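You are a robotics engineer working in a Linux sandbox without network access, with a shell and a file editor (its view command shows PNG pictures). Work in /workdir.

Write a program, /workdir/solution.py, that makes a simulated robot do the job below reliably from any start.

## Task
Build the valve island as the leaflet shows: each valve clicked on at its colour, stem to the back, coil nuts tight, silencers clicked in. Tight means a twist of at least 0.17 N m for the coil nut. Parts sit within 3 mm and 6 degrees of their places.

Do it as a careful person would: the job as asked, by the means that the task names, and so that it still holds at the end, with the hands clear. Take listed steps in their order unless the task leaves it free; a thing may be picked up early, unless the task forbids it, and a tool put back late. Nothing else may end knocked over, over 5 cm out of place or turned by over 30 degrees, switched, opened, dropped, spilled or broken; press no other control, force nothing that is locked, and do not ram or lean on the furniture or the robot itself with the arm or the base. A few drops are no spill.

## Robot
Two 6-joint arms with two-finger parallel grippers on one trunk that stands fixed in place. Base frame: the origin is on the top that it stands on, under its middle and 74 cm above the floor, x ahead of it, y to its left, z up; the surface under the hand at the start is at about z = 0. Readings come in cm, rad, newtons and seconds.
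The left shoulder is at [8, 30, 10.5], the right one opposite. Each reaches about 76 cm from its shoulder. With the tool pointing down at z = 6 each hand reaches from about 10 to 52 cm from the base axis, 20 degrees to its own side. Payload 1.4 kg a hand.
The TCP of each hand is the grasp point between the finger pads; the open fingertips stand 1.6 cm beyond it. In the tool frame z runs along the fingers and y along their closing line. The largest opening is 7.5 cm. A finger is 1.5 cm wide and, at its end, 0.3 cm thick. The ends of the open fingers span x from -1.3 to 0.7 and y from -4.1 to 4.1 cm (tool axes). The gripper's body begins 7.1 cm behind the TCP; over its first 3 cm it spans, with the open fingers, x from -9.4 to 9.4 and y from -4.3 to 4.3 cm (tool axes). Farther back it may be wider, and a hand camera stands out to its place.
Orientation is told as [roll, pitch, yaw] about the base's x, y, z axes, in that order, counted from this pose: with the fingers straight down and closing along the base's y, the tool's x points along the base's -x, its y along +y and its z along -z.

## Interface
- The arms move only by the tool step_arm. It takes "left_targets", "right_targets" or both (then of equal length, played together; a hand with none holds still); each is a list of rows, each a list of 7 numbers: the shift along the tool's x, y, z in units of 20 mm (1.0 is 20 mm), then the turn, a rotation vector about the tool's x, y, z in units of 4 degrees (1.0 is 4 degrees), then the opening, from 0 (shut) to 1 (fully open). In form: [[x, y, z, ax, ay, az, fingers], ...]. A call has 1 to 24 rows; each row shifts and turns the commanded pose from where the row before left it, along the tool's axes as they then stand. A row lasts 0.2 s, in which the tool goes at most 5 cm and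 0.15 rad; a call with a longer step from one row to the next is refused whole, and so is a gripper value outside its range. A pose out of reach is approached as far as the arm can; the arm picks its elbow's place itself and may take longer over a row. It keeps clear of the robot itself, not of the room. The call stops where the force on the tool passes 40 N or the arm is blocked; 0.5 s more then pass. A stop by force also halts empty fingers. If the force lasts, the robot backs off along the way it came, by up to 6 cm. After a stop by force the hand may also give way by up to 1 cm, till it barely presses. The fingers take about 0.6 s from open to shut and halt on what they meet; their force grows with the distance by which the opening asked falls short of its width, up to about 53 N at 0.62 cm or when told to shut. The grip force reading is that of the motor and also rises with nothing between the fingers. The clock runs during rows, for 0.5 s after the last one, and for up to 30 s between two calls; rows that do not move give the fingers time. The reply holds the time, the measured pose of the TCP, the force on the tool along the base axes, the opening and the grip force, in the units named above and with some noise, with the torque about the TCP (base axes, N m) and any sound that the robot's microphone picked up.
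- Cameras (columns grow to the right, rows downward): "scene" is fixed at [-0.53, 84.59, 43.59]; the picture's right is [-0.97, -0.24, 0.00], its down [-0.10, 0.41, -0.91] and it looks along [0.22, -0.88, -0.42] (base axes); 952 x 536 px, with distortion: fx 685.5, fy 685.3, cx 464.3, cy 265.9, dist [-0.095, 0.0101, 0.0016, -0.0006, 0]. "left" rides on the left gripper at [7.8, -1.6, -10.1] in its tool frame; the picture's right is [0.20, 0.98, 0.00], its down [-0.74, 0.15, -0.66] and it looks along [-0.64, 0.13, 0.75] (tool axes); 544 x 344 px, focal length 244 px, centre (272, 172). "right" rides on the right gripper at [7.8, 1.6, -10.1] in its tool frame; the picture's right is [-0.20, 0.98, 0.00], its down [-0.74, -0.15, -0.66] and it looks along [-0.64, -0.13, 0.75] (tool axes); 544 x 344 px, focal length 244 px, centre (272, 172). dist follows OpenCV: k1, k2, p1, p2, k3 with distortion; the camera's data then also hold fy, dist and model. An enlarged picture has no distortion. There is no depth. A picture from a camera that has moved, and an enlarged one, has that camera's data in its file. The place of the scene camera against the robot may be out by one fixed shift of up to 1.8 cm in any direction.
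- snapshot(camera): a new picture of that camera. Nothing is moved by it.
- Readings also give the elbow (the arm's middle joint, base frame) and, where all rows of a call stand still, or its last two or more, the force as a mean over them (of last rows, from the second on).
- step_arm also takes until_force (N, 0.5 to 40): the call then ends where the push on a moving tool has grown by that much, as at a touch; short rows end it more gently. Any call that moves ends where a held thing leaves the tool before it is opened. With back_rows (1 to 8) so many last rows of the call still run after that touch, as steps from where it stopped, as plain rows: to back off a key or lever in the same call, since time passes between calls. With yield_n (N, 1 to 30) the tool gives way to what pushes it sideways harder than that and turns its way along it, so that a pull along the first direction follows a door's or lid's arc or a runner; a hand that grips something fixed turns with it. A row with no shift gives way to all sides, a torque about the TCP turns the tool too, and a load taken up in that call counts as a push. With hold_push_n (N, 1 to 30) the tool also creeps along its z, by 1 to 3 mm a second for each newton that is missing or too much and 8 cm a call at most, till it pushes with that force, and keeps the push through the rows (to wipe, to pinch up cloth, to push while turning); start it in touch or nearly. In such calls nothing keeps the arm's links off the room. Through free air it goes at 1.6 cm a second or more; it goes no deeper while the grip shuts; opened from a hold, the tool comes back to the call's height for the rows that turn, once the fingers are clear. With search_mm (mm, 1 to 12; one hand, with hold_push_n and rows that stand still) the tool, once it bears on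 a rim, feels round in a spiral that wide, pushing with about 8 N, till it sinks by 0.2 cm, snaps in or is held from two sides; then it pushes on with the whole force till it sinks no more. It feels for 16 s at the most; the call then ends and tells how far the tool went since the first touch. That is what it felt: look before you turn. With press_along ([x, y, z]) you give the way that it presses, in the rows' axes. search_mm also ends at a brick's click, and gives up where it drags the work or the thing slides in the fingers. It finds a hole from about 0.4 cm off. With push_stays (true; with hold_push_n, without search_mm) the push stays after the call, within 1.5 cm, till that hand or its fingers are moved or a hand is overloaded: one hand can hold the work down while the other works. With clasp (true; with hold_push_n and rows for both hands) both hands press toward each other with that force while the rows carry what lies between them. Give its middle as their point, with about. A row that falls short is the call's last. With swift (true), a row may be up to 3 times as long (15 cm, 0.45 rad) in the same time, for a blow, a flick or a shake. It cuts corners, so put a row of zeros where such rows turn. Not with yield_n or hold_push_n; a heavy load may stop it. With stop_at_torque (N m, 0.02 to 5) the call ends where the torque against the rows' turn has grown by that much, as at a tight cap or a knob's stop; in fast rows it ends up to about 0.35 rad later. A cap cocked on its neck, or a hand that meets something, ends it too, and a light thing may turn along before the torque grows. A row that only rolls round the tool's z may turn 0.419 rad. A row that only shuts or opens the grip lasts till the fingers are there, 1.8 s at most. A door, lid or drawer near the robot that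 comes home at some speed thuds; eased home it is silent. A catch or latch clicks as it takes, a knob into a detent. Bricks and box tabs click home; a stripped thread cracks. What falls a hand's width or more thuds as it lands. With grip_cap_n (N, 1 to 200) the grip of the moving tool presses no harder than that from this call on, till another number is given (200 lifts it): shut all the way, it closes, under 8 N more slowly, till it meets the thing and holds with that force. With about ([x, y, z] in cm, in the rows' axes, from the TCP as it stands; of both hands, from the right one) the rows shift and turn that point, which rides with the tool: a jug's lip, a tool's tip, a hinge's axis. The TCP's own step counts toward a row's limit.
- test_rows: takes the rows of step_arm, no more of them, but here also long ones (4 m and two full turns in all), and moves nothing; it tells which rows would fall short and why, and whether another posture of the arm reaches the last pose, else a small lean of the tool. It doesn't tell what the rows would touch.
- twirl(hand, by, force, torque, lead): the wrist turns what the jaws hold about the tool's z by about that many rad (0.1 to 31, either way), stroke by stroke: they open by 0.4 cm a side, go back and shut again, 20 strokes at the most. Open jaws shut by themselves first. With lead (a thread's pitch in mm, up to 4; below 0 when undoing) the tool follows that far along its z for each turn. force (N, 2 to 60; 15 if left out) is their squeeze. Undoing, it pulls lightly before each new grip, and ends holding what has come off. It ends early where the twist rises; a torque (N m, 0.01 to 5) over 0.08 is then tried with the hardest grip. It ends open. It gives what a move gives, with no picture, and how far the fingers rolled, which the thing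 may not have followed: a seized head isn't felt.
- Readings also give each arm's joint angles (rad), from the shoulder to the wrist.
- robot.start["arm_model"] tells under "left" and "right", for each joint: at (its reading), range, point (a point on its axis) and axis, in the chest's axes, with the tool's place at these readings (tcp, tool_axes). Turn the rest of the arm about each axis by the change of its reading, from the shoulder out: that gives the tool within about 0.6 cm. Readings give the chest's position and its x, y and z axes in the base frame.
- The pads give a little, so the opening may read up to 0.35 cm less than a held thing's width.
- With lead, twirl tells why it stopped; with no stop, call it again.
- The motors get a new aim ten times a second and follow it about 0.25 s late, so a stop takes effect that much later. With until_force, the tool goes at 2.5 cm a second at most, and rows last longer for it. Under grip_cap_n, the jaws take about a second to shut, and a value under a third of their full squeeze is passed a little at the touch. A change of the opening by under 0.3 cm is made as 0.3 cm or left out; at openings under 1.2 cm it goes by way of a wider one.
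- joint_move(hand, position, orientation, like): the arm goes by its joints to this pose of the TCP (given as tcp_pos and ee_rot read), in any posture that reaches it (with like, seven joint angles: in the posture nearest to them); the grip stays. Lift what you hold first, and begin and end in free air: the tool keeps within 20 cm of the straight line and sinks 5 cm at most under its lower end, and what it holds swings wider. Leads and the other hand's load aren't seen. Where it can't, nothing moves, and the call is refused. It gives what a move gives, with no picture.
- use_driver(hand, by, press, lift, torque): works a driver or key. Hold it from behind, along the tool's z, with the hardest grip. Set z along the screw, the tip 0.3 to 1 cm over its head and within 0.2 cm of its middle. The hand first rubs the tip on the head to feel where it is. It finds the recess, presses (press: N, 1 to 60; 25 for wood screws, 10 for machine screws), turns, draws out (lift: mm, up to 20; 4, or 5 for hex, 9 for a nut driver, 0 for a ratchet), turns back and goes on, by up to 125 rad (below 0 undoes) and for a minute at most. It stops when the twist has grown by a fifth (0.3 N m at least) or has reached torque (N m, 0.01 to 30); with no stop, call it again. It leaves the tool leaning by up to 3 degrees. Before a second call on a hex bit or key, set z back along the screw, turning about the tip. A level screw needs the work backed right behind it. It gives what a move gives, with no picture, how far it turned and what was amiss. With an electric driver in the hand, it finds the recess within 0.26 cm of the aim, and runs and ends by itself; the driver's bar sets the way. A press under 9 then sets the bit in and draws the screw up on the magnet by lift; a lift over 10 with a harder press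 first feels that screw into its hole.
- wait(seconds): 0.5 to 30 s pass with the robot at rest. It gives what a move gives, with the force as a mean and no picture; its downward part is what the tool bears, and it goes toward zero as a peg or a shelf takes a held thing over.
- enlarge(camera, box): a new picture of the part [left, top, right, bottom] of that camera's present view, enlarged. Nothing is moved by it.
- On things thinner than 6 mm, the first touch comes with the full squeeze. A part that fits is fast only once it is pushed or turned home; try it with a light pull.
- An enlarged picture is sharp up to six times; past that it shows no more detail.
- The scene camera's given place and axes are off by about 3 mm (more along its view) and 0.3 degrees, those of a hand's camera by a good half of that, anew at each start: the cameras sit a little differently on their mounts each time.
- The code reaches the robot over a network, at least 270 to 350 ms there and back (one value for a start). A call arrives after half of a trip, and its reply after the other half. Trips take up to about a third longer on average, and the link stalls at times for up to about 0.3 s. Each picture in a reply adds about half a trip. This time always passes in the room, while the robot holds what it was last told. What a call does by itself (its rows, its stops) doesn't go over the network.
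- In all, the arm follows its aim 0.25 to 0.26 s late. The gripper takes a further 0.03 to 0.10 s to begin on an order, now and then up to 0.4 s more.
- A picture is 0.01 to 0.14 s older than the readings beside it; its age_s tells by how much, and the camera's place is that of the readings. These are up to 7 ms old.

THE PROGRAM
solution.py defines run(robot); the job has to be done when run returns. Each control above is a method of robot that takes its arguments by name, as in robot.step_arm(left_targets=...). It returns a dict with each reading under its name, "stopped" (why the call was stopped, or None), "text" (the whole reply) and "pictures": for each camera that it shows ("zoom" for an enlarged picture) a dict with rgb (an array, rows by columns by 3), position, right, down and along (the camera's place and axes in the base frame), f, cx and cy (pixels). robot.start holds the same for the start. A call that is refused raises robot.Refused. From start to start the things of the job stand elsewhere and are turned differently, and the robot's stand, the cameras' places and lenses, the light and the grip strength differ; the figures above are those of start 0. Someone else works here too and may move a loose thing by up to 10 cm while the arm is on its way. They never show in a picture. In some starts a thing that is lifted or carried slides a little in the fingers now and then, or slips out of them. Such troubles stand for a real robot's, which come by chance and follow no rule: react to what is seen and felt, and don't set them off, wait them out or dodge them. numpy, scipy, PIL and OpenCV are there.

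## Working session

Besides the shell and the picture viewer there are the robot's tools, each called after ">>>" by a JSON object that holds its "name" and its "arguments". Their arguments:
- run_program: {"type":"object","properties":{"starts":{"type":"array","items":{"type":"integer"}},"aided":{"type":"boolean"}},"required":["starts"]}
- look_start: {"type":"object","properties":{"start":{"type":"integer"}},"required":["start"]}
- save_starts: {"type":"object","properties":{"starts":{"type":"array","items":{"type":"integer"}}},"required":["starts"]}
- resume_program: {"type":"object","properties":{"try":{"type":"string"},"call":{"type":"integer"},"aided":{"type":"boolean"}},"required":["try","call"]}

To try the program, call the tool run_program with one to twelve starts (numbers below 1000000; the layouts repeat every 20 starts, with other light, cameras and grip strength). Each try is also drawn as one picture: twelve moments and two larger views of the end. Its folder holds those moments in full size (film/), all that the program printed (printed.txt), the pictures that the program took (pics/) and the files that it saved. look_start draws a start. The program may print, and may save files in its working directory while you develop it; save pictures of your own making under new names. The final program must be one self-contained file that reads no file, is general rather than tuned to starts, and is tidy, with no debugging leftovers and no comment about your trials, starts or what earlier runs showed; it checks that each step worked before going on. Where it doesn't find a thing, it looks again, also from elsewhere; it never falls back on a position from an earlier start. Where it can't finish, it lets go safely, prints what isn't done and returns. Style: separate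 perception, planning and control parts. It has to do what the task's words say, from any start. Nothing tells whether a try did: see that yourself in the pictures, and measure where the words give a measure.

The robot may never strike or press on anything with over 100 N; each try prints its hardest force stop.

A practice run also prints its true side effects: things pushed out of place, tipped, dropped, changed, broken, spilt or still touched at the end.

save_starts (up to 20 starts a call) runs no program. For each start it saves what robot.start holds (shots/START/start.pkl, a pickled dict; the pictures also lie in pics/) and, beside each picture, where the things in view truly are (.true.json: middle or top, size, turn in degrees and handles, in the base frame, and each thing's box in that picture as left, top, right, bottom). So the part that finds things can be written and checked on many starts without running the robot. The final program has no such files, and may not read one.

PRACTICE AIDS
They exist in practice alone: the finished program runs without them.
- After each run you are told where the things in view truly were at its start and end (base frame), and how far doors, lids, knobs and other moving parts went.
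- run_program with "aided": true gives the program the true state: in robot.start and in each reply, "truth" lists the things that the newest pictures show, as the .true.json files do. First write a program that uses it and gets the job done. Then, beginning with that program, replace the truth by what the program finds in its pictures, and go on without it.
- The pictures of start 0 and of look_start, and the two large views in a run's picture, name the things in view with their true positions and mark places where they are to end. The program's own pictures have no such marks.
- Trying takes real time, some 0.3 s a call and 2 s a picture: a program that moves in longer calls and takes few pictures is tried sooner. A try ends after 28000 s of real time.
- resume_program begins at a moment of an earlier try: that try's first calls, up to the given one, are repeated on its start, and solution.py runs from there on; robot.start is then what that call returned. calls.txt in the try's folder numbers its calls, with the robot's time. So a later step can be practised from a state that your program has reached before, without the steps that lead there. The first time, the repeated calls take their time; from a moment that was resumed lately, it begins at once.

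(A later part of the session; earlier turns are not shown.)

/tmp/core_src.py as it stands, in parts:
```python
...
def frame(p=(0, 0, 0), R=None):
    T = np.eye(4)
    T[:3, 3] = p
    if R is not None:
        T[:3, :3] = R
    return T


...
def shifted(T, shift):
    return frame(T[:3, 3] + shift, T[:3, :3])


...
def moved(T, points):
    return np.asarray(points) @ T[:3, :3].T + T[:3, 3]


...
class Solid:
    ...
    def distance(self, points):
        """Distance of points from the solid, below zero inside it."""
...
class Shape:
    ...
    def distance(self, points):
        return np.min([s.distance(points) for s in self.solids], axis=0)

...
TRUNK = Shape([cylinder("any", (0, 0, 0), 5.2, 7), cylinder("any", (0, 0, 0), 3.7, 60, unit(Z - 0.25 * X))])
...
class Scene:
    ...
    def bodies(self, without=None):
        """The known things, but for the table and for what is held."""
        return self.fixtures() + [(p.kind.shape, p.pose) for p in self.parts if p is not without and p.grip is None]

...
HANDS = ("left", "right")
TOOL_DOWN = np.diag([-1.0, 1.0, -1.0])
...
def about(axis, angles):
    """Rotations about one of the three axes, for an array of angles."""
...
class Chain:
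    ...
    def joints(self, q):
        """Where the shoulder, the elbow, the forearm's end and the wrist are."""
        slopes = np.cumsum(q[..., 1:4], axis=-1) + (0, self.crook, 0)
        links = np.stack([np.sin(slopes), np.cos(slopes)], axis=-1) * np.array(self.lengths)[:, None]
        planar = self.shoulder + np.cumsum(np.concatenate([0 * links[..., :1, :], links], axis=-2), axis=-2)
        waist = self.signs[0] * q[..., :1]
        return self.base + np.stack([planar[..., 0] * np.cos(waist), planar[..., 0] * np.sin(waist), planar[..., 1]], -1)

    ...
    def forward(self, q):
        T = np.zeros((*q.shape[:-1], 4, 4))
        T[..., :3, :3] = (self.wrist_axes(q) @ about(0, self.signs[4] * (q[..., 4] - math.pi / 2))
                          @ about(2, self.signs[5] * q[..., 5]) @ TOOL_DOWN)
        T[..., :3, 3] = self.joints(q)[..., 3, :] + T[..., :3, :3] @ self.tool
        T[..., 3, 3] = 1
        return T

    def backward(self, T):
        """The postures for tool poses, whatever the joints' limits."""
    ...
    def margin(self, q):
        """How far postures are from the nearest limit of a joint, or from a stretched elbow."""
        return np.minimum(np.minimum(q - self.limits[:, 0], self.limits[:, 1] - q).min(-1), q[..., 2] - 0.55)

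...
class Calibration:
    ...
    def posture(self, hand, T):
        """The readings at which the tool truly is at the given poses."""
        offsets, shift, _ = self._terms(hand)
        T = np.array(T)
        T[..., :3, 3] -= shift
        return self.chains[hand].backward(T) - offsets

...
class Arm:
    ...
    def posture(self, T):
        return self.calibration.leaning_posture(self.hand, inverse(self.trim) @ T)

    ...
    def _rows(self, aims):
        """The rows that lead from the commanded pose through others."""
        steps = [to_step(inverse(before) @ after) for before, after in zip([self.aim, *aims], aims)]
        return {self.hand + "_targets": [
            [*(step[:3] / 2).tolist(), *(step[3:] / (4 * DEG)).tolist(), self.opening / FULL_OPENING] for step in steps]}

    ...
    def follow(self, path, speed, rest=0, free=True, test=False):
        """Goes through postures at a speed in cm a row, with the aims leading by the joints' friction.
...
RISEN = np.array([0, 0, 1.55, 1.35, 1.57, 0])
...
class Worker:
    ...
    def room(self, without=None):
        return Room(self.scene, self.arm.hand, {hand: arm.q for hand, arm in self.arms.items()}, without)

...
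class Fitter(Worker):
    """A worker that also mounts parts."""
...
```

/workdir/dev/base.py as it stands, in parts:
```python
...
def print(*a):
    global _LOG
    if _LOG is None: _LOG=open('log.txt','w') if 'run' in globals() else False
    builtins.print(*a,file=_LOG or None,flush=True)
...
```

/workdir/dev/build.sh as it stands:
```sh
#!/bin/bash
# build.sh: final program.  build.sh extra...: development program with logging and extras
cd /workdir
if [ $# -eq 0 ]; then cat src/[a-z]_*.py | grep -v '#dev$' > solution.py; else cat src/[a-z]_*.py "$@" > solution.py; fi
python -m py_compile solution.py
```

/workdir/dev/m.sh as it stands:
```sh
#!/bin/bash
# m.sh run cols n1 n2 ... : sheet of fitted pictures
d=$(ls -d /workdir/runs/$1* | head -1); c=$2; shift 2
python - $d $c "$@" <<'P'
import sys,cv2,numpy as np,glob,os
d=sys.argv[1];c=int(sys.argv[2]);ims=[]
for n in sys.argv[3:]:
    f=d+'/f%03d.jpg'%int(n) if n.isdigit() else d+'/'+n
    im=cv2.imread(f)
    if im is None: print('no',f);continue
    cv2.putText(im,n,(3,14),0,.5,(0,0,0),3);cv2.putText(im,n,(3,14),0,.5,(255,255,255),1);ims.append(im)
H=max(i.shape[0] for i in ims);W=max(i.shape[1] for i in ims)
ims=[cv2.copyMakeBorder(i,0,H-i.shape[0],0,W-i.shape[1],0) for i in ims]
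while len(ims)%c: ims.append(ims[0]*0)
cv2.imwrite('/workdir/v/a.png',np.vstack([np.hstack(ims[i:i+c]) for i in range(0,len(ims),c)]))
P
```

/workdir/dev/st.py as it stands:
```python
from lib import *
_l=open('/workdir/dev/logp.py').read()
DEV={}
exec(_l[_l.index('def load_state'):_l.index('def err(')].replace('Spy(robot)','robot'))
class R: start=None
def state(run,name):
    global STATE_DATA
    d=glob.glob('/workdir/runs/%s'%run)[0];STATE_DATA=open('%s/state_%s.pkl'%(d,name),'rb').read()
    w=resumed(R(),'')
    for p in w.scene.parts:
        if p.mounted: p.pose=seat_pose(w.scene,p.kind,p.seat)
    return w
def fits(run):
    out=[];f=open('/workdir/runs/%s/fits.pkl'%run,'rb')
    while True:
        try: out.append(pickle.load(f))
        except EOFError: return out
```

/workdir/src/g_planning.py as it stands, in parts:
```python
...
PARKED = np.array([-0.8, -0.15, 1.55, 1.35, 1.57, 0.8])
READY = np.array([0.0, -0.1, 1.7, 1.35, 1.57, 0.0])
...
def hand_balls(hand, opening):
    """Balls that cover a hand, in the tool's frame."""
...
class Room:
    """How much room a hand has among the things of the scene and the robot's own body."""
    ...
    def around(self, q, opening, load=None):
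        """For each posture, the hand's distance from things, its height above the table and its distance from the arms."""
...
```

View /workdir/v/b.png

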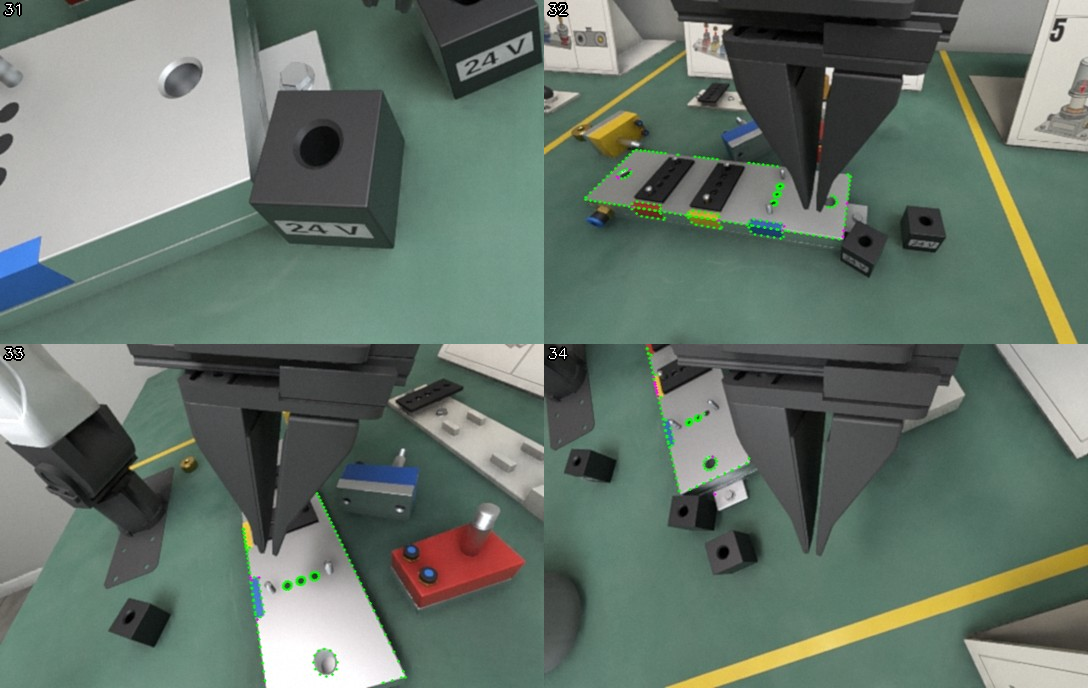

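View /workdir/v/a.png

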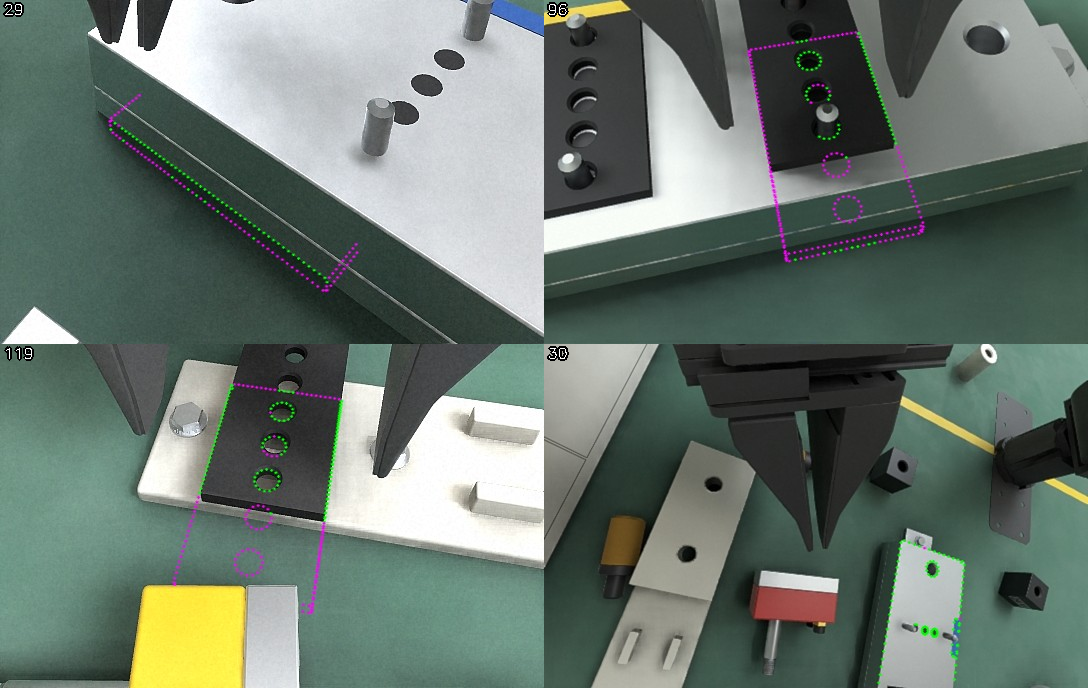

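```bash
cd /workdir; sed -n '/STATE p4/,$p' runs/039_start1/log.txt | cut -c1-250 | grep -v "\] find\|would fall" | head -30; echo;  sed -n '/STATE p3/,$p' runs/039_start23/log.txt | cut -c1-220 | grep -v "\] find" | head -50
```

```text
[311 c150 p38] STATE p4
[318 c153 p39] take yellow valve left shift [0.08 0.08 0.01] tilt 0 open 7.5 q 0.81 TRUTH [31.0, 34.4, 1.6] yaw -100.0 tilt 90 err [-0.07 -0.19 -0.04] -> None
[324 c157 p39]   at grasp [0.05 0.13 0.04] width 5.59 5.6 59.2
[327 c159 p40]   grip q 0.85 share 1.00 [ 0.09 -0.09  0.04  0.19 -0.61  0.61]
[333 c162 p41]   grip q 0.84 share 1.00 [ 0.01 -0.01 -0.03  0.02 -0.16  0.1 ]
[354 c170 p42] take yellow valve left shift [-0.04  0.22  0.08] tilt 37 open 7.5 q 0.70 TRUTH [16.8, -9.0, 1.6] yaw -171.0 tilt 90 err [ 0.32 -0.61  0.08] -> None
[362 c175 p42]   at grasp [-0.    0.01 -0.02] width 5.56 5.6 58.4
[365 c177 p43]   grip q 0.68 share 1.00 [ 0.27 -0.11 -0.32 -0.29 -0.95 -0.8 ]
[371 c180 p44]   grip q 0.86 share 1.00 [ 0.01 -0.01  0.01 -0.32  0.39 -0.34]
[381 c184 p44]    TEXT left hand out of reach, approached as far as the arm can: row 1 (row 1: the arm would meet the robot's body; short by 1.1 cm and 0.017 rad)
[381 c184 p44] TROUBLE the left arm was stopped: out of reach
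[386 c192 p44]    TEXT left hand out of reach, approached as far as the arm can: row 1 (row 1: the arm would meet the robot's body; short by 0.8 cm and 0.017 rad)
[386 c192 p44] TROUBLE the left arm was stopped: out of reach
[387 c194 p44]    TEXT left hand out of reach, approached as far as the arm can: row 1 (row 1: the arm would meet the robot's body; short by 2.0 cm and 0.052 rad)
[398 c200 p45] leaning 0.01 0.02 [ 1.47 17.5   0.66]
[398 c200 p45] locate failed 0.01 1.00 [15.5 -2.1  2. ] TRUTH [14.3, -2.7, 10.4] yaw 41.0 tilt 53 err [ 1.2   0.6  -7.05]
[398 c200 p45] TROUBLE the yellow valve is not where it was
[462 c230 p52]    TEXT heard: pop
[481 c243 p57] leaning 0.02 0.03 [  4.89 -16.05  -0.71]
[481 c243 p57] locate failed 0.02 0.97 [22.88 -5.07  1.97] TRUTH [22.7, -6.0, 10.4] yaw 109.0 tilt 53 err [ 0.19  0.93 -7.08]
[481 c243 p57] TROUBLE the yellow valve is not where it was
[602 c302 p72] leaning 0.00 0.01 [  8.31 -22.06  -1.7 ]
[602 c302 p72] locate failed 0.00 1.00 [36.78 -8.16  1.6 ] TRUTH [26.9, 47.1, 22.5] yaw -104.0 tilt 39 err [ 10.97 -54.47 -20.9 ]
[602 c302 p72] TROUBLE the yellow valve is not where it was
[696 c354 p87] TROUBLE a yellow valve was not found
[793 c411 p102] TROUBLE a yellow valve was not found
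[812 c420 p104] leaning 0.00 0.00 [-1.54 20.48 -0.03]
[812 c420 p104] locate failed 0.00 1.00 [38.36 -5.02  2.  ] TRUTH [26.9, 47.5, 22.3] yaw -103.0 tilt 38 err [ 11.46 -52.52 -18.95]
[812 c420 p104] TROUBLE the yellow valve is not where it was
[821 c423 p104] END real 499 s cpu 61

[276 c129 p32] STATE p3
[281 c132 p33] take red valve left shift [ 0.1   0.1  -0.09] tilt 0 open 7.5 q 0.84 TRUTH [33.2, 0.8, 1.6] yaw -166.0 tilt 90 err [-0.02  0.29 -0.12] -> None
[292 c139 p33]   at grasp [-0.13  0.11 -0.24] width 5.59 5.6 54.9
[295 c141 p34]   grip q 0.86 share 0.99 [ 0.01  0.24 -0.19  0.16 -0.42 -0.11]
[302 c144 p35]   grip q 0.75 share 0.99 [ 0.02 -0.   -0.01 -0.03 -0.52  0.04]
[322 c152 p36] take red valve left shift [-0.86 -0.32 -0.04] tilt 37 open 7.5 q 0.80 TRUTH [31.1, 29.3, 1.6] yaw 110.0 tilt 90 err [-0.43  0.04 -0.04] -> None
[322 c152 p36] TROUBLE the red valve has moved
[329 c157 p37] take red valve left shift [ 0.   -0.04 -0.03] tilt 37 open 7.5 q 0.78 TRUTH [31.1, 29.3, 1.6] yaw 110.0 tilt 90 err [-0.42 -0.   -0.07] -> None
[335 c161 p37]   at grasp [0.03 0.02 0.17] width 5.59 5.6 55.3
[338 c163 p38]   grip q 0.81 share 0.99 [ 0.05  0.24  0.19 -0.4  -1.16  0.05]
[346 c167 p39]   grip q 0.88 share 0.99 [-0.03 -0.    0.02 -0.35  0.4  -0.25]
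[364 c174 p40] take red valve left shift [ 0.57  0.2  -0.04] tilt 0 open 5.2 q 0.70 TRUTH [29.3, 28.2, 3.4] yaw -151.0 tilt 0 err [ 0.27  0.39 -0.09] -> 5.8
[374 c180 p40]   at grasp [-0.02  0.08 -0.  ] width 3.15 3.2 55.6
[377 c181 p40]    STOPPED step_arm stopped in row 7 (left hand): the held thing left the tool; the commanded pose is now the measured one
[377 c181 p40] TROUBLE the left arm was stopped: stopped in row 7 (left hand): the held thing left the tool; the commanded pose is now the measured one
[384 c186 p41]   grip q 0.60 share 0.70 [ -0.14   0.27   2.17  -2.82 -22.03   3.19]
[395 c191 p42]   grip q 0.75 share 0.62 [-0.7   0.2   0.61 -1.36 -0.47 -1.17]
[395 c191 p42]   over [ 0.84  3.    0.02  7.85 -1.39 -0.56] TRUTH [25.0, 11.2, 6.1] yaw -90.0 tilt 8 err [-0.25  0.    0.24]
[408 c197 p42]   entered [-0.34  2.14  0.39  3.69  0.11 -0.71] [1.6, 18.7, 9.1]
[410 c198 p42]    push 10 [-0.28  1.76  0.22] [3.6, 18.9, 17.0] False
[412 c199 p42]    push 13 [-0.22  1.93  0.1 ] [3.9, 19.6, 20.2] False
[413 c200 p42]    push 16 [-0.18  1.97  0.01] [7.5, 18.2, 21.7] False
[415 c201 p42]    push 19 [-0.11  2.09 -0.23] [6.1, 20.1, 23.4] False
[417 c202 p42]    push 22 [ 0.05  2.15 -0.4 ] [7.1, 20.5, 25.8] False
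[417 c204 p44]   grip q 0.66 share 0.61 [-0.12  0.11 -0.1  -0.29 -1.46 -0.56]
[426 c208 p45]   off seat red valve q 0.26 0.31 share 1.00 [ 0.04 -0.01  0.07  0.06  0.41 -2.28] TRUTH [24.4, 8.8, 5.6] yaw -90.0 tilt 62 err [-0.37 -0.19  0.82]
[431 c212 p47]   off seat red valve q 0.03 0.05 share 0.15 [-0.02  0.02  0.01 -0.01 -0.45 -0.02] TRUTH [24.4, 8.8, 5.6] yaw -90.0 tilt 62 err [-0.49 -0.15  0.76]
[437 c216 p49]   off seat red valve q 0.13 0.15 share 0.73 [-0.01  0.    0.07 -0.24  0.31 -0.3 ] TRUTH [24.4, 8.8, 5.6] yaw -90.0 tilt 62 err [-0.34 -0.11  0.82]
[437 c216 p49] TROUBLE the red valve is not on its seat
[476 c241 p58] leaning 0.51 0.64 [  1.96 -19.21  -0.36]
[476 c241 p58] TROUBLE no red valve can be gripped
[484 c248 p61] leaning 0.56 0.63 [ -1.13 -23.76  -2.79]
[484 c248 p61] TROUBLE no red valve can be gripped
[492 c255 p64] leaning 0.50 0.72 [  9.28 -13.57   1.62]
[492 c255 p64] TROUBLE no red valve can be gripped
[501 c262 p67] leaning 0.36 0.69 [-27.07 -23.7  -15.98]
[501 c262 p67] TROUBLE no red valve can be gripped
[516 c271 p70] leaning 0.53 0.79 [ -5.07 -31.63   9.13]
[516 c271 p70] TROUBLE no red valve can be gripped
[527 c274 p70] END real 341 s cpu 53
```

```bash
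cd /workdir; sed -n '/STATE p9/,$p' runs/039_start25/log.txt | cut -c1-250 | grep -v "\] find\|would fall" | head -70
```

```text
[804 c396 p77] STATE p9
[821 c402 p78] take coil nut left shift [-0.17  0.51  0.01] tilt 0 open 4.4 q 0.86 TRUTH [37.6, 24.3, 0.7] yaw -37.0 tilt 0 err [-0.37  0.39 -0.05] -> 5.8
[827 c406 p78]   at grasp [-0.03  0.12  0.07] width 2.24 2.4 54.9
[829 c408 p79]   grip q 0.91 share 0.96 [-0.17  0.03  0.3  -0.06  1.02 -0.  ]
[834 c411 p80]   grip q 0.89 share 0.96 [-0.01 -0.    0.   -0.09  0.43  0.  ]
[840 c415 p81]   grip q 0.90 share 0.96 [-0.01  0.    0.02 -0.1   0.04  0.  ]
[840 c415 p81]   over [-0.02 -0.02  1.11  0.29  0.19  0.  ] TRUTH [25.3, -1.5, 10.5] yaw -7.0 tilt 1 err [ 0.01 -0.16  0.06]
[845 c417 p81]   entered [-0.04  0.15  0.6   0.04 -0.   -0.  ] [-1.0, 1.4, 7.2]
[857 c422 p82]   grip q 0.92 share 0.92 [-0.21 -0.05  0.06  0.83 -1.4  -0.01]
[857 c422 p82]   started 62 [0.31 0.09 0.67] TRUTH [25.2, -1.5, 10.0] yaw 171.0 tilt 0 err [ 0.43 -0.02  0.12]
[870 c427 p83]   grip q 0.90 share 0.92 [-0.05  0.01  0.    0.04  0.65 -0.  ]
[877 c432 p84]   grip q 0.92 share 0.91 [ 0.01 -0.01 -0.01  0.02  0.11  0.  ]
[877 c432 p84]   over [-0.11 -0.04  0.81  0.41  0.34  0.  ] TRUTH [25.2, -1.5, 10.1] yaw -18.0 tilt 1 err [ 0.07 -0.2   0.16]
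[888 c438 p84]   entered [-0.03 -0.05  0.65 -0.54 -0.01 -0.  ] [-1.2, 1.4, 0.9]
[899 c443 p85]   grip q 0.92 share 0.90 [-0.03 -0.01  0.    0.15 -0.02 -0.  ]
[899 c443 p85]   started 61 [0.3  0.11 0.68] TRUTH [25.2, -1.4, 10.0] yaw 171.0 tilt 0 err [ 0.44 -0.07  0.13]
[911 c448 p86]   grip q 0.90 share 0.90 [ 0.01 -0.    0.07  0.09 -0.35 -0.  ]
[919 c453 p87]   grip q 0.92 share 0.89 [ 0.   -0.    0.01  0.42  0.41 -0.  ]
[919 c453 p87]   over [-0.06 -0.03  0.82  0.58  0.88  0.  ] TRUTH [25.3, -1.5, 10.1] yaw -20.0 tilt 1 err [ 0.04 -0.13  0.17]
[930 c459 p87]   entered [ 0.16 -0.06  0.78 -0.44 -0.24 -0.  ] [0.7, -1.4, -2.1]
[938 c462 p87]    TEXT heard: pop
[941 c465 p89]   grip q 0.87 share 0.89 [-0.12 -0.02  0.09  0.01  2.51  0.02]
[941 c465 p89]   started 61 [0.01 0.38 3.14] TRUTH [24.9, -1.1, 12.6] yaw 168.0 tilt 4 err [ 0.44 -0.04 -0.02]
[953 c470 p90]   grip q 0.76 share 0.86 [ 0.01  0.02 -0.05 -0.    0.78 -0.  ]
[963 c476 p92]   grip q 0.90 share 0.89 [-0.04  0.    0.05  0.04  0.66 -0.  ]
[963 c476 p92]   over [ 0.25 -0.12  2.17 -0.9  -0.08 -0.  ] TRUTH [25.5, -1.4, 11.7] yaw -21.0 tilt 2 err [ 0.16 -0.11 -0.08]
[975 c482 p92]   entered [-1.19  0.85  0.72  1.4   2.3  -0.  ] [-3.1, -1.5, 7.2]
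[985 c488 p94]   grip q 0.90 share 0.89 [-0.06 -0.03 -0.06 -0.6   2.75  0.08]
[985 c488 p94]   started 60 [-0.12  0.59  1.2 ] TRUTH [24.7, -0.9, 10.7] yaw 168.0 tilt 4 err [ 0.53 -0.04 -0.05]
[997 c494 p96]   grip q 0.88 share 0.90 [ 0.03  0.   -0.02 -0.35 -1.15  0.04]
[1004 c499 p98]   grip q 0.93 share 0.90 [ 0.   -0.    0.02 -0.35 -0.44  0.04]
[1004 c499 p98]   over [ 0.15  0.22  1.29  0.29 -0.27  0.  ] TRUTH [25.2, -1.1, 10.8] yaw -23.0 tilt 3 err [ 0.21 -0.17 -0.06]
[1016 c505 p98]   entered [-0.47  0.92  0.88  1.31  0.77  0.  ] [-2.1, 1.2, 6.0]
[1020 c509 p100]   grip q 0.85 share 0.90 [ 0.1   0.01 -0.01 -0.14 -5.21  0.03]
[1025 c513 p102]   grip q 0.92 share 0.89 [ 0.07 -0.01  0.02  0.15 -2.84  0.01]
[1025 c513 p102]   over [-0.08 -0.18  1.25 -1.41 -2.71 -0.  ] TRUTH [25.2, -1.5, 10.8] yaw -25.0 tilt 6 err [ 0.13 -0.22 -0.1 ]
[1037 c519 p102]   entered [-0.33  0.22  0.99 -0.23  0.77  0.  ] [-0.4, -0.6, 8.0]
[1041 c521 p102] TROUBLE the coil nut does not go on
[1044 c526 p104]   grip q 0.85 share 0.90 [ 0.04 -0.    0.02 -0.23 -3.5   0.01]
[1051 c531 p106]   grip q 0.91 share 0.90 [ 0.05 -0.   -0.   -0.12 -1.84 -0.01]
[1051 c531 p106]   over [ 0.11  0.04  1.24 -0.95 -1.97 -0.  ] TRUTH [25.2, -1.3, 10.8] yaw -22.0 tilt 5 err [ 0.21 -0.13 -0.11]
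[1060 c535 p106]   entered [-0.74  0.34  0.83  0.75  2.04 -0.  ] [-0.7, -0.5, 8.5]
[1063 c539 p108]   grip q 0.90 share 0.91 [  0.44  -0.02  -0.12   0.67 -14.39   0.15]
[1072 c545 p110]   grip q 0.75 share 0.91 [ 0.03  0.01 -0.07 -0.33  0.23 -0.13]
[1072 c545 p110]   over [ 0.06 -0.18  1.59 -6.5  -1.88 -0.  ] TRUTH [25.3, -1.5, 10.8] yaw -22.0 tilt 5 err [ 0.13 -0.07  0.24]
[1085 c551 p110]   entered [-0.77 -0.57  1.07 -5.87  1.51 -0.  ] [-3.8, 2.7, 12.0]
[1088 c555 p112]   grip q 0.87 share 0.90 [ 0.13 -0.05 -0.   -0.   -7.67  0.01]
[1097 c561 p114]   grip q 0.80 share 0.90 [ 0.03 -0.01 -0.05  0.02 -0.42  0.01]
[1097 c561 p114]   over [ -0.1   -0.7    1.66 -11.18  -1.69  -0.  ] TRUTH [25.4, -1.9, 10.8] yaw -20.0 tilt 6 err [ 0.16 -0.13  0.29]
[1109 c567 p114]   entered [ -0.27  -0.81   1.25 -10.35  -0.87  -0.  ] [-1.1, -0.6, 16.2]
[1112 c570 p115]   grip q 0.90 share 0.91 [-0.24  0.04  0.34 -0.45  1.22 -0.27]
[1120 c576 p117]   grip q 0.79 share 0.91 [ 0.05 -0.01 -0.1  -0.02 -0.92 -0.01]
[1120 c576 p117]   over [  0.41  -0.53   1.37 -10.54  -3.98  -0.  ] TRUTH [25.6, -1.5, 10.8] yaw -20.0 tilt 4 err [ 0.31 -0.12  0.  ]
[1132 c582 p117]   entered [-0.17 -0.2   0.95 -9.32 -1.49 -0.  ] [-6.0, 5.0, 11.2]
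[1135 c585 p118]   grip q 0.94 share 0.91 [ 0.14 -0.01 -0.07 -0.11 -0.03 -0.05]
[1141 c589 p119]   grip q 0.92 share 0.90 [-0.03 -0.02  0.01 -0.1   0.15 -0.06]
[1141 c589 p119]   over [  0.24  -0.26   1.45 -10.    -2.83  -0.  ] TRUTH [25.5, -1.4, 10.8] yaw -20.0 tilt 7 err [ 0.17 -0.08  0.09]
[1148 c592 p119]   entered [-0.13 -0.45  1.14 -9.69 -1.17 -0.  ] [-2.8, 2.4, 14.9]
[1151 c595 p120]   grip q 0.91 share 0.91 [-0.03 -0.   -0.01 -0.16  0.56 -0.1 ]
[1158 c601 p122]   grip q 0.83 share 0.89 [ 0.08 -0.04 -0.15  0.08 -1.44  0.05]
[1158 c601 p122]   over [  0.3   -0.78   1.47 -10.09  -4.05  -0.  ] TRUTH [25.7, -1.8, 10.8] yaw -19.0 tilt 5 err [ 0.3  -0.08  0.1 ]
[1171 c607 p122]   entered [-0.44 -0.39  0.99 -8.78 -0.51 -0.  ] [-3.7, 1.3, 13.2]
[1174 c609 p122] TROUBLE the coil nut does not go on
[1183 c615 p123]   grip q 0.89 share 0.94 [ 0.31  0.11 -0.43 -0.11 -1.27 -0.05]
[1211 c626 p124] leaning 0.11 0.14 [ 8.12 29.28 -0.42]
[1211 c626 p124] locate failed 0.11 1.00 [23.   13.75  0.65] TRUTH [15.9, 16.2, 1.2] yaw 74.0 tilt 95 err [ 7.1  -2.45 -0.55]
[1211 c626 p124] TROUBLE the coil nut is not where it was
[1308 c682 p139] TROUBLE a coil nut was not found
[1421 c743 p154] TROUBLE a coil nut was not found
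[1526 c799 p169] TROUBLE a coil nut was not found
```

```bash
cd /workdir; sed -n '179,201p' runs/039_start1/calls.txt | tr '\n' ';'; dev/m.sh 039_start1 2 43 44 45 46; cp v/a.png v/b.png; dev/m.sh 039_start23 2 41 42 45 70; grep "c18[45] " runs/039_start1/log.txt
```

```text
179 371.2 s step_arm;180 371.6 s enlarge;181 377.0 s step_arm;182 378.5 s step_arm;183 379.9 s step_arm;184 381.0 s step_arm;185 381.4 s test_rows;186 381.7 s test_rows;187 382.1 s test_rows;188 382.4 s test_rows;189 382.8 s test_rows;190 383.8 s joint_move;191 384.9 s test_rows;192 386.4 s step_arm;193 386.8 s test_rows;194 387.9 s step_arm;195 388.2 s test_rows;196 391.2 s step_arm;197 392.3 s joint_move;198 392.9 s test_rows;199 398.1 s step_arm;200 398.4 s enlarge;201 399.3 s test_rows;[381 c184 p44]    TEXT left hand out of reach, approached as far as the arm can: row 1 (row 1: the arm would meet the robot's body; short by 1.1 cm and 0.017 rad)
[381 c184 p44] TROUBLE the left arm was stopped: out of reach
[381 c185 p44]    TEXT left hand would fall short: row 1 (row 1: the arm would meet the robot's body; short by 2.0 cm and 0.052 rad; another posture of the arm reaches the last pose)
```

View /workdir/v/b.png

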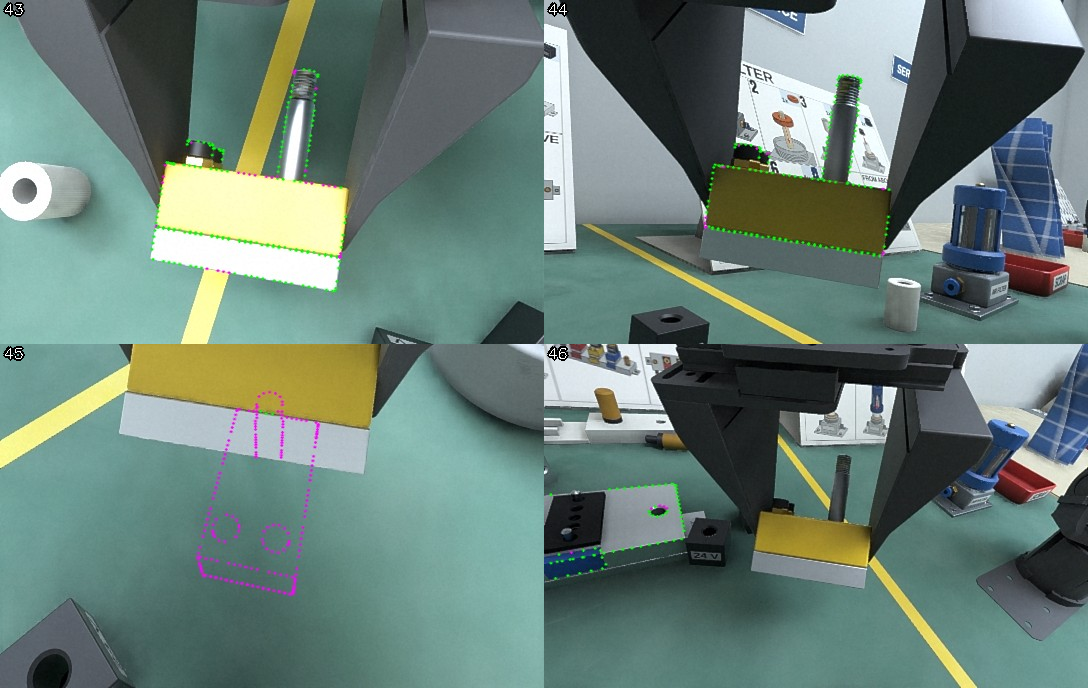

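View /workdir/v/a.png

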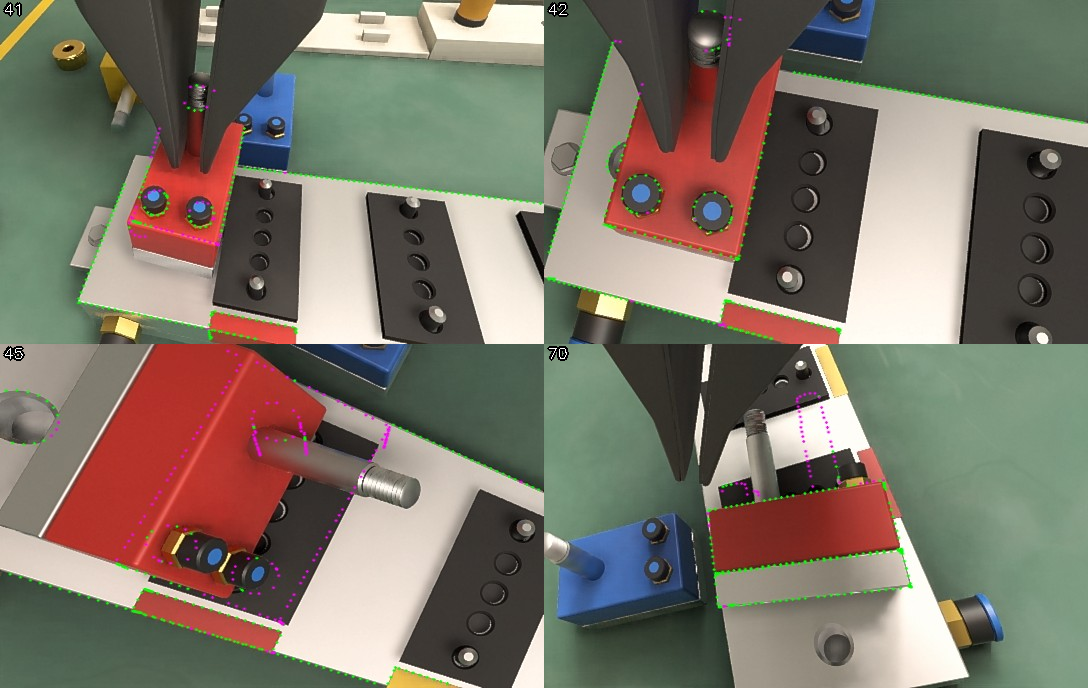

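```bash
cd /workdir/dev; cat > q2.py <<'E'
from st import *
def report(w,h,q,op):
    sc=w.scene;cal=w.calibration;room=Room(sc,h,dict.fromkeys(HANDS,PARKED));ch=cal.chains[h]
    cov=hand_balls(h,op);T=ch.forward(q);P=moved(T,cov[:,:3])
    out={}
    for n,(s,into) in zip(('trunk','baseL','baseR'),room.bodies[-3:]):
        d=s.distance(moved(into,P))-cov[:,3];i=d.argmin();out[n]=(round(d[i],1),cov[i,:3].round(1).tolist(),P[i].round(1).tolist())
    J=ch.joints(q);ua=np.linspace(J[0],J[1],7);d=(np.linalg.norm(P[:,None]-ua,axis=2)-4.6).min(1)-cov[:,3];i=d.argmin();out['upper']=(round(d[i],1),cov[i,:3].round(1).tolist(),P[i].round(1).tolist())
    d=(np.linalg.norm(P[:,None]-room.robot[:,:3],axis=2)-room.robot[:,3]).min(1)-cov[:,3];i=d.argmin();out['other']=(round(d[i],1),cov[i,:3].round(1).tolist(),P[i].round(1).tolist())
    out['wrist-trunk']=(TRUNK.distance(J[2:]).round(1).tolist(),J[2:].round(1).tolist())
    print(h,q,T[:3,3],op)
    for k,v in out.items():
        if k=='wrist-trunk' or v[0]<5: print('    ',k,v)
for run,name in (('039_start27','p14'),('039_start5','p14')):
    w=state(run,name)
    for h in HANDS:
        for q in w.calibration.chains[h].barred: print(run);report(w,h,q,5.6 if '27' in run else 3.)
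w=state('039_start1','p4');d=[d for d in fits('039_start1') if d['n']==44][0]
for dz in (0,7,8.2):
  q=w.calibration.posture('left',shifted(d['tool'],-dz*Z));report(w,'left',q,7.)
E
python q2.py; grep -B8 -A3 "c234 .*TEXT" ../runs/039_start27/log.txt | cut -c1-200;  grep -B6 -A16 "c640 .*TEXT" ../runs/039_start5/log.txt | cut -c1-200; ls /workdir /workdir/dev
```

```text
039_start27
right [ 1.661  0.607  1.468  0.968  2.163 -1.659] [14.93 14.64  6.97] 5.6
     trunk (np.float64(3.1), [-9.4, 5.1, -7.2], [4.1, 7.7, 7.4])
     baseL (np.float64(0.7), [-5.0, -5.1, -4.2], [7.7, 18.6, 7.9])
     wrist-trunk ([10.3, 10.0], [[2.3, 11.3, 25.6], [2.2, 12.0, 18.2]])
039_start5
right [ 1.697  0.65   1.215  1.199  1.688 -1.54 ] [ 6.61 15.31  6.78] 3.0
     baseL (np.float64(1.9), [-0.5, -2.5, -1.6], [5.8, 17.6, 8.5])
     wrist-trunk ([11.4, 11.0], [[0.6, 12.9, 30.1], [0.5, 13.4, 22.8]])
039_start5
right [ 1.698  0.66   1.185  1.221  1.686 -1.536] [ 6.537 15.456  7.113] 3.0
     baseL (np.float64(1.8), [-0.5, -2.5, -1.6], [5.7, 17.8, 8.8])
     wrist-trunk ([11.6, 11.2], [[0.5, 13.1, 30.5], [0.4, 13.6, 23.1]])
039_start5
right [ 1.692  0.655  1.187  1.22   1.686 -1.543] [ 6.764 15.486  7.298] 3.0
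     baseL (np.float64(1.8), [0.6, -2.2, -0.7], [7.1, 17.7, 8.3])
     wrist-trunk ([11.6, 11.3], [[0.7, 13.0, 30.7], [0.7, 13.6, 23.3]])
039_start5
right [ 1.705  0.661  1.186  1.219  1.686 -1.513] [ 6.192 15.37   7.047] 3.0
     baseL (np.float64(1.8), [-0.5, -2.5, -1.6], [5.4, 17.7, 8.8])
     wrist-trunk ([11.4, 11.0], [[0.2, 13.0, 30.4], [0.1, 13.6, 23.0]])
039_start5
right [ 1.697  0.688  1.183  1.219  1.686 -1.536] [ 6.549 15.448  5.962] 3.0
     baseL (np.float64(1.5), [-0.4, -2.8, -2.5], [5.6, 18.0, 8.5])
     wrist-trunk ([11.9, 11.4], [[0.4, 13.6, 29.4], [0.4, 14.0, 22.0]])
039_start5
right [0.655 0.173 1.649 1.376 1.524 0.357] [ 25.434 -12.133  12.533] 3.0
     wrist-trunk ([36.8, 34.8], [[31.2, -10.6, 36.2], [30.9, -10.9, 28.8]])
left [ 1.501 -0.358  2.383  0.303  1.996  0.504] [13.093 -1.333 10.96 ] 7.0
     trunk (np.float64(3.4), [8.5, -1.8, -10.9], [2.7, 8.0, 11.4])
     wrist-trunk ([15.3, 11.5], [[7.2, 12.7, 29.9], [7.6, 7.3, 24.8]])
left [ 1.501 -0.23   2.599 -0.04   1.996  0.504] [13.091 -1.301  3.949] 7.0
     trunk (np.float64(0.5), [0.7, -5.8, -6.0], [5.6, -1.0, 7.8])
     wrist-trunk ([14.1, 10.1], [[7.2, 12.7, 22.8], [7.6, 7.3, 17.8]])
left [ 1.501 -0.194  2.63  -0.107  1.996  0.504] [13.09  -1.296  2.746] 7.0
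     trunk (np.float64(-0.1), [0.7, -5.8, -7.2], [5.1, -0.2, 7.3])
     wrist-trunk ([13.9, 9.8], [[7.2, 12.7, 21.6], [7.6, 7.3, 16.6]])
[418 c203 p43]    TEXT heard: snap
[418 c203 p43]    push 19 [ 0.05 -0.13 -0.52] [-0.6, -0.6, 20.2] True
[425 c207 p44]   off seat red valve q 0.88 0.88 share 0.95 [0.02 0.01 0.03 0.07 0.07 0.06] TRUTH [29.2, 3.6, 6.4] yaw -90.0 tilt 0 err [ 0.12  0.04 -0.02]
[425 c207 p44] STATE p4
[444 c213 p45] take yellow valve left shift [ 0.15  0.13 -0.03] tilt 0 open 7.5 q 0.87 TRUTH [40.2, 8.0, 1.6] yaw -103.0 tilt 90 err [ 0.29  0.18 -0.07] -> None
[451 c217 p45]   at grasp [ 0.02 -0.08 -0.08] width 5.57 5.6 57.7
[454 c219 p46]   grip q 0.66 share 1.00 [-0.08  0.03 -0.19 -0.6   0.31  0.  ]
[459 c222 p47]   grip q 0.51 share 1.00 [ 0.01 -0.    0.01 -0.   -0.01  0.02]
[497 c234 p47]    TEXT right hand out of reach, approached as far as the arm can: row 9 (row 9: the arm would meet the robot's body; short by 0.5 cm and 0.0 rad)
[497 c234 p47] TROUBLE the right arm was stopped: out of reach
[523 c244 p48] take yellow valve left shift [-0.37  0.11 -0.04] tilt 0 open 7.5 q 0.74 TRUTH [15.2, 14.1, 1.6] yaw -171.0 tilt 90 err [ 0.11  0.15 -0.06] -> None
[529 c248 p48]   at grasp [-0.03  0.04 -0.02] width 5.58 5.6 57.9
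[1482 c627 p99]    twist 0.49 True 6.22 lead 0.075 2.14 [ 0.03 -0.04  0.56]
[1488 c630 p99] tighten right 83 True [0.   0.   0.28 0.29 0.42] 6.222958274893109
[1488 c631 p100]   off seat coil nut q 0.80 0.81 share 1.00 [-0.   -0.05  0.05  0.84 -0.38  0.05] TRUTH [25.2, -7.2, 9.5] yaw 60.0 tilt 0 err [ 0.16 -0.39  0.  ]
[1488 c632 p101]   off seat coil q 0.40 0.41 share 0.46 [ 0.04 -0.06 -0.07  0.72 -0.07 -0.76] TRUTH [25.2, -7.3, 7.4] yaw -91.0 tilt 0 err [ 0.2  -0.31 -0.07]
[1494 c636 p103]   off seat coil q 0.85 0.85 share 0.52 [-0.02 -0.11 -0.07  0.38  0.18 -1.01] TRUTH [25.2, -7.3, 7.4] yaw -91.0 tilt 0 err [ 0.14 -0.36 -0.07]
[1494 c636 p103] STATE p11
[1517 c640 p103]    TEXT right hand out of reach, approached as far as the arm can: row 4 (row 4: the arm would meet the robot's body; short by 0.4 cm and 0.035 rad)
[1517 c640 p103] TROUBLE the right arm was stopped: out of reach
[1517 c641 p103]    TEXT right hand would fall short: row 1 (row 1: the arm would meet the robot's body; short by 0.4 cm and 0.0 rad; another posture of the arm reaches the last pose)
[1517 c642 p103]    TEXT right hand would fall short: row 1 (row 1: the arm would meet the robot's body; short by 0.6 cm and 0.0 rad; another posture of the arm reaches the last pose)
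[1517 c643 p103]    TEXT right hand would fall short: row 1 (row 1: the arm would meet the robot's body; short by 0.4 cm and 0.017 rad; another posture of the arm reaches the last pose)
[1517 c644 p103]    TEXT right hand would fall short: row 1, 3, 4, 5, 6, 7, 8, 9, 10, 11, 12 (row 1: the arm would meet the robot's body; short by 0.8 cm and 0.035 rad; another posture of the arm reac
[1530 c650 p104] take coil nut right shift [-0.19 -0.22  0.02] tilt 7 open 4.4 q 0.71 TRUTH [2.9, 16.5, 0.7] yaw -3.0 tilt 0 err [-0.29 -0.13 -0.04] -> -5.8
[1537 c655 p104]   at grasp [-0.08  0.07  0.3 ] width 2.21 2.4 55.1
[1540 c657 p105]   grip q 0.83 share 0.97 [ 0.23 -0.09 -0.39  0.13  0.56  0.  ]
[1540 c657 p105] TROUBLE no free route
[1569 c664 p106]   grip q 0.85 share 0.97 [ 0.06  0.01 -0.11  0.01  0.04  0.01]
[1574 c668 p107]   grip q 0.86 share 0.97 [ 0.02  0.01 -0.06  0.03  0.12  0.01]
[1574 c668 p107]   over [-0.13  0.06  1.23 -0.17  0.2  -0.  ] TRUTH [25.1, -12.9, 10.6] yaw 165.0 tilt 1 err [ 0.11 -0.36  0.08]
[1583 c672 p107]   entered [-0.   -0.03  0.59 -0.18 -0.    0.  ] [2.0, 0.9, 9.0]
[1589 c676 p108]   grip q 0.69 share 0.95 [-0.15  0.    0.03 -0.23  0.87 -0.03]
[1589 c676 p108]   started 35 [-0.04 -0.18  0.59] TRUTH [25.2, -13.3, 10.0] yaw 75.0 tilt 2 err [ 0.08 -0.24  0.04]
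[1595 c680 p109]   off seat coil nut q 0.81 0.81 share 1.00 [ 0.04 -0.07  0.57  0.45  0.1   0.13] TRUTH [25.2, -13.1, 10.1] yaw 75.0 tilt 1 err [ 0.17 -0.32 -0.08]
/workdir:
__pycache__
dev
layouts.txt
pics
runs
shots
solution.py
src
start0
v

/workdir/dev:
a.py
base.py
build.sh
c1.py
cache.py
d1.py
d5.py
d6.py
e1.py
e10.py
e11.py
e12.py
e13.py
e2.py
e3.py
e4.py
e5.py
e6.py
e7.py
e8.py
e9.py
e_settle.py
e_stair.py
e_survey.py
final_fallback.py
g1.py
k1.pkl
k1.py
k2.py
k3.py
lib.py
logp.py
m.sh
m1.py
m2.py
mont.py
p1.py
p2.py
plot.py
q1.py
q2.py
r1.py
rb.sh
reach.py
s1.py
s2.py
s3.py
s4.py
s5.py
s6.py
s7.py
s8.py
st.py
sub.py
sum.sh
t.py
t1.py
t2.py
t3.py
t4.py
t5.py
t6.py
t7.py
tune.py
why.py
```

```bash
cd /workdir/dev; cat > e14.py <<'E'
def run(robot):
    w=Fitter(robot);cal=w.calibration;rng=np.random.default_rng(1)
    for h in HANDS: w.arms[h].follow(np.array([RISEN,PARKED if h=='right' else READY]),3.5)
    arm=w.arms['left'];ch=arm.chain;room=Room(w.scene,'left',{h:a.q for h,a in w.arms.items()}) if False else None
    sc=w.scene;sc.bodies=lambda without=None:[]
    room=Room(sc,'left',{h:a.q for h,a in w.arms.items()});out=[]
    def model(q,op):
        a=room.around(q,op);return np.minimum(a[0],a[2])
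    while len(out)<700:
        T=frame(rng.uniform((-2,-25,2),(26,45,5)),about(2,rng.uniform(-4,4))@about(1,rng.uniform(-1,1))@TOOL_DOWN)
        op=rng.choice([.4,3.5,7.5]);Ts=np.array([shifted(T,z*Z) for z in np.linspace(12,0,16)]);q=ch.backward(Ts)
        if ch.margin(q).min()<.05: continue
        m=model(q,op)
        if m[0]<2.5 or m.min()>2.5 or m.min()<-2: continue
        path=np.linspace(arm.q,q[0],9)[1:]
        if model(path,op).min()<1.5: continue
        aims=list(ch.forward(path))+list(Ts[1:]);arm.opening=op
        try: t=robot.test_rows(**arm._rows(aims))['text']
        except robot.Refused as e: continue
        out.append((ch.backward(np.array(aims)),op,t))
    pickle.dump(dict(out=out,right=w.arms['right'].q,start={k:v for k,v in robot.start.items()}),open('probe.pkl','wb'))
E
cd ..; dev/build.sh dev/logp.py dev/e14.py
```

```text
(no output)
```

>>> {"name": "run_program", "arguments": {"starts": [0], "aided": true}}

```text
start 0: the program ran to its end; ended at 243 s after 702 calls; force stops 0; side effects: none; picture: runs/040_start0/film.png
truly, at the start (base frame, cm): black gasket middle [43.2, 23.8, 1.6], turned -90.0 degrees; solenoid coil middle [15.9, -12.4, 1.4], turned -139.0 degrees; black gasket middle [43.2, 17.8, 1.6], turned -90.0 degrees; black gasket middle [43.2, 11.8, 1.6], turned -90.0 degrees; solenoid coil middle [29.4, -5.6, 1.4], turned -143.0 degrees; red valve middle [33.6, 9.7, 1.6], turned -39.0 degrees; coil nut middle [17.9, 30.4, 0.7], turned 109.0 degrees; yellow valve middle [32.9, 33.0, 3.4], turned -93.0 degrees; coil nut middle [13.6, 20.4, 0.7], turned -145.0 degrees; blue valve middle [32.9, 25.1, 1.6], turned 129.0 degrees; coil nut middle [31.5, 40.2, 0.7], turned -71.0 degrees;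 silencer middle [43.2, 5.8, 2.9], turned -90.0 degrees; silencer middle [43.2, 0.8, 2.9], turned -90.0 degrees; baffle nut middle [20.7, -37.0, 9.4], turned -90.0 degrees; filter bowl middle [20.7, -37.0, 8.2], turned -90.0 degrees; bowl guard middle [20.7, -37.0, 7.7], turned -90.0 degrees
truly, at the end (base frame, cm): black gasket middle [43.2, 23.8, 1.6], turned -90.0 degrees; black gasket middle [43.2, 17.8, 1.6], turned -90.0 degrees; solenoid coil middle [15.8, -4.1, 1.4], turned 40.0 degrees; black gasket middle [43.2, 11.8, 1.6], turned -90.0 degrees; solenoid coil middle [29.4, -5.6, 1.4], turned -143.0 degrees; red valve middle [33.6, 9.7, 1.6], turned -39.0 degrees; coil nut middle [17.9, 30.4, 0.7], turned 109.0 degrees; yellow valve middle [32.9, 33.0, 3.4], turned -93.0 degrees; coil nut middle [13.6, 20.4, 0.7], turned -145.0 degrees; blue valve middle [32.9, 25.1, 1.6], turned 129.0 degrees; coil nut middle [31.5, 40.2, 0.7], turned -71.0 degrees; silencer middle [43.2, 5.8, 2.9], turned -90.0 degrees; silencer middle [43.2, 0.8, 2.9], turned -90.0 degrees; baffle nut middle [20.7, -37.0, 9.4], turned -90.0 degrees; filter bowl middle [20.7, -37.0, 8.2], turned -90.0 degrees; bowl guard middle [20.7, -37.0, 7.7], turned -90.0 degrees
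```

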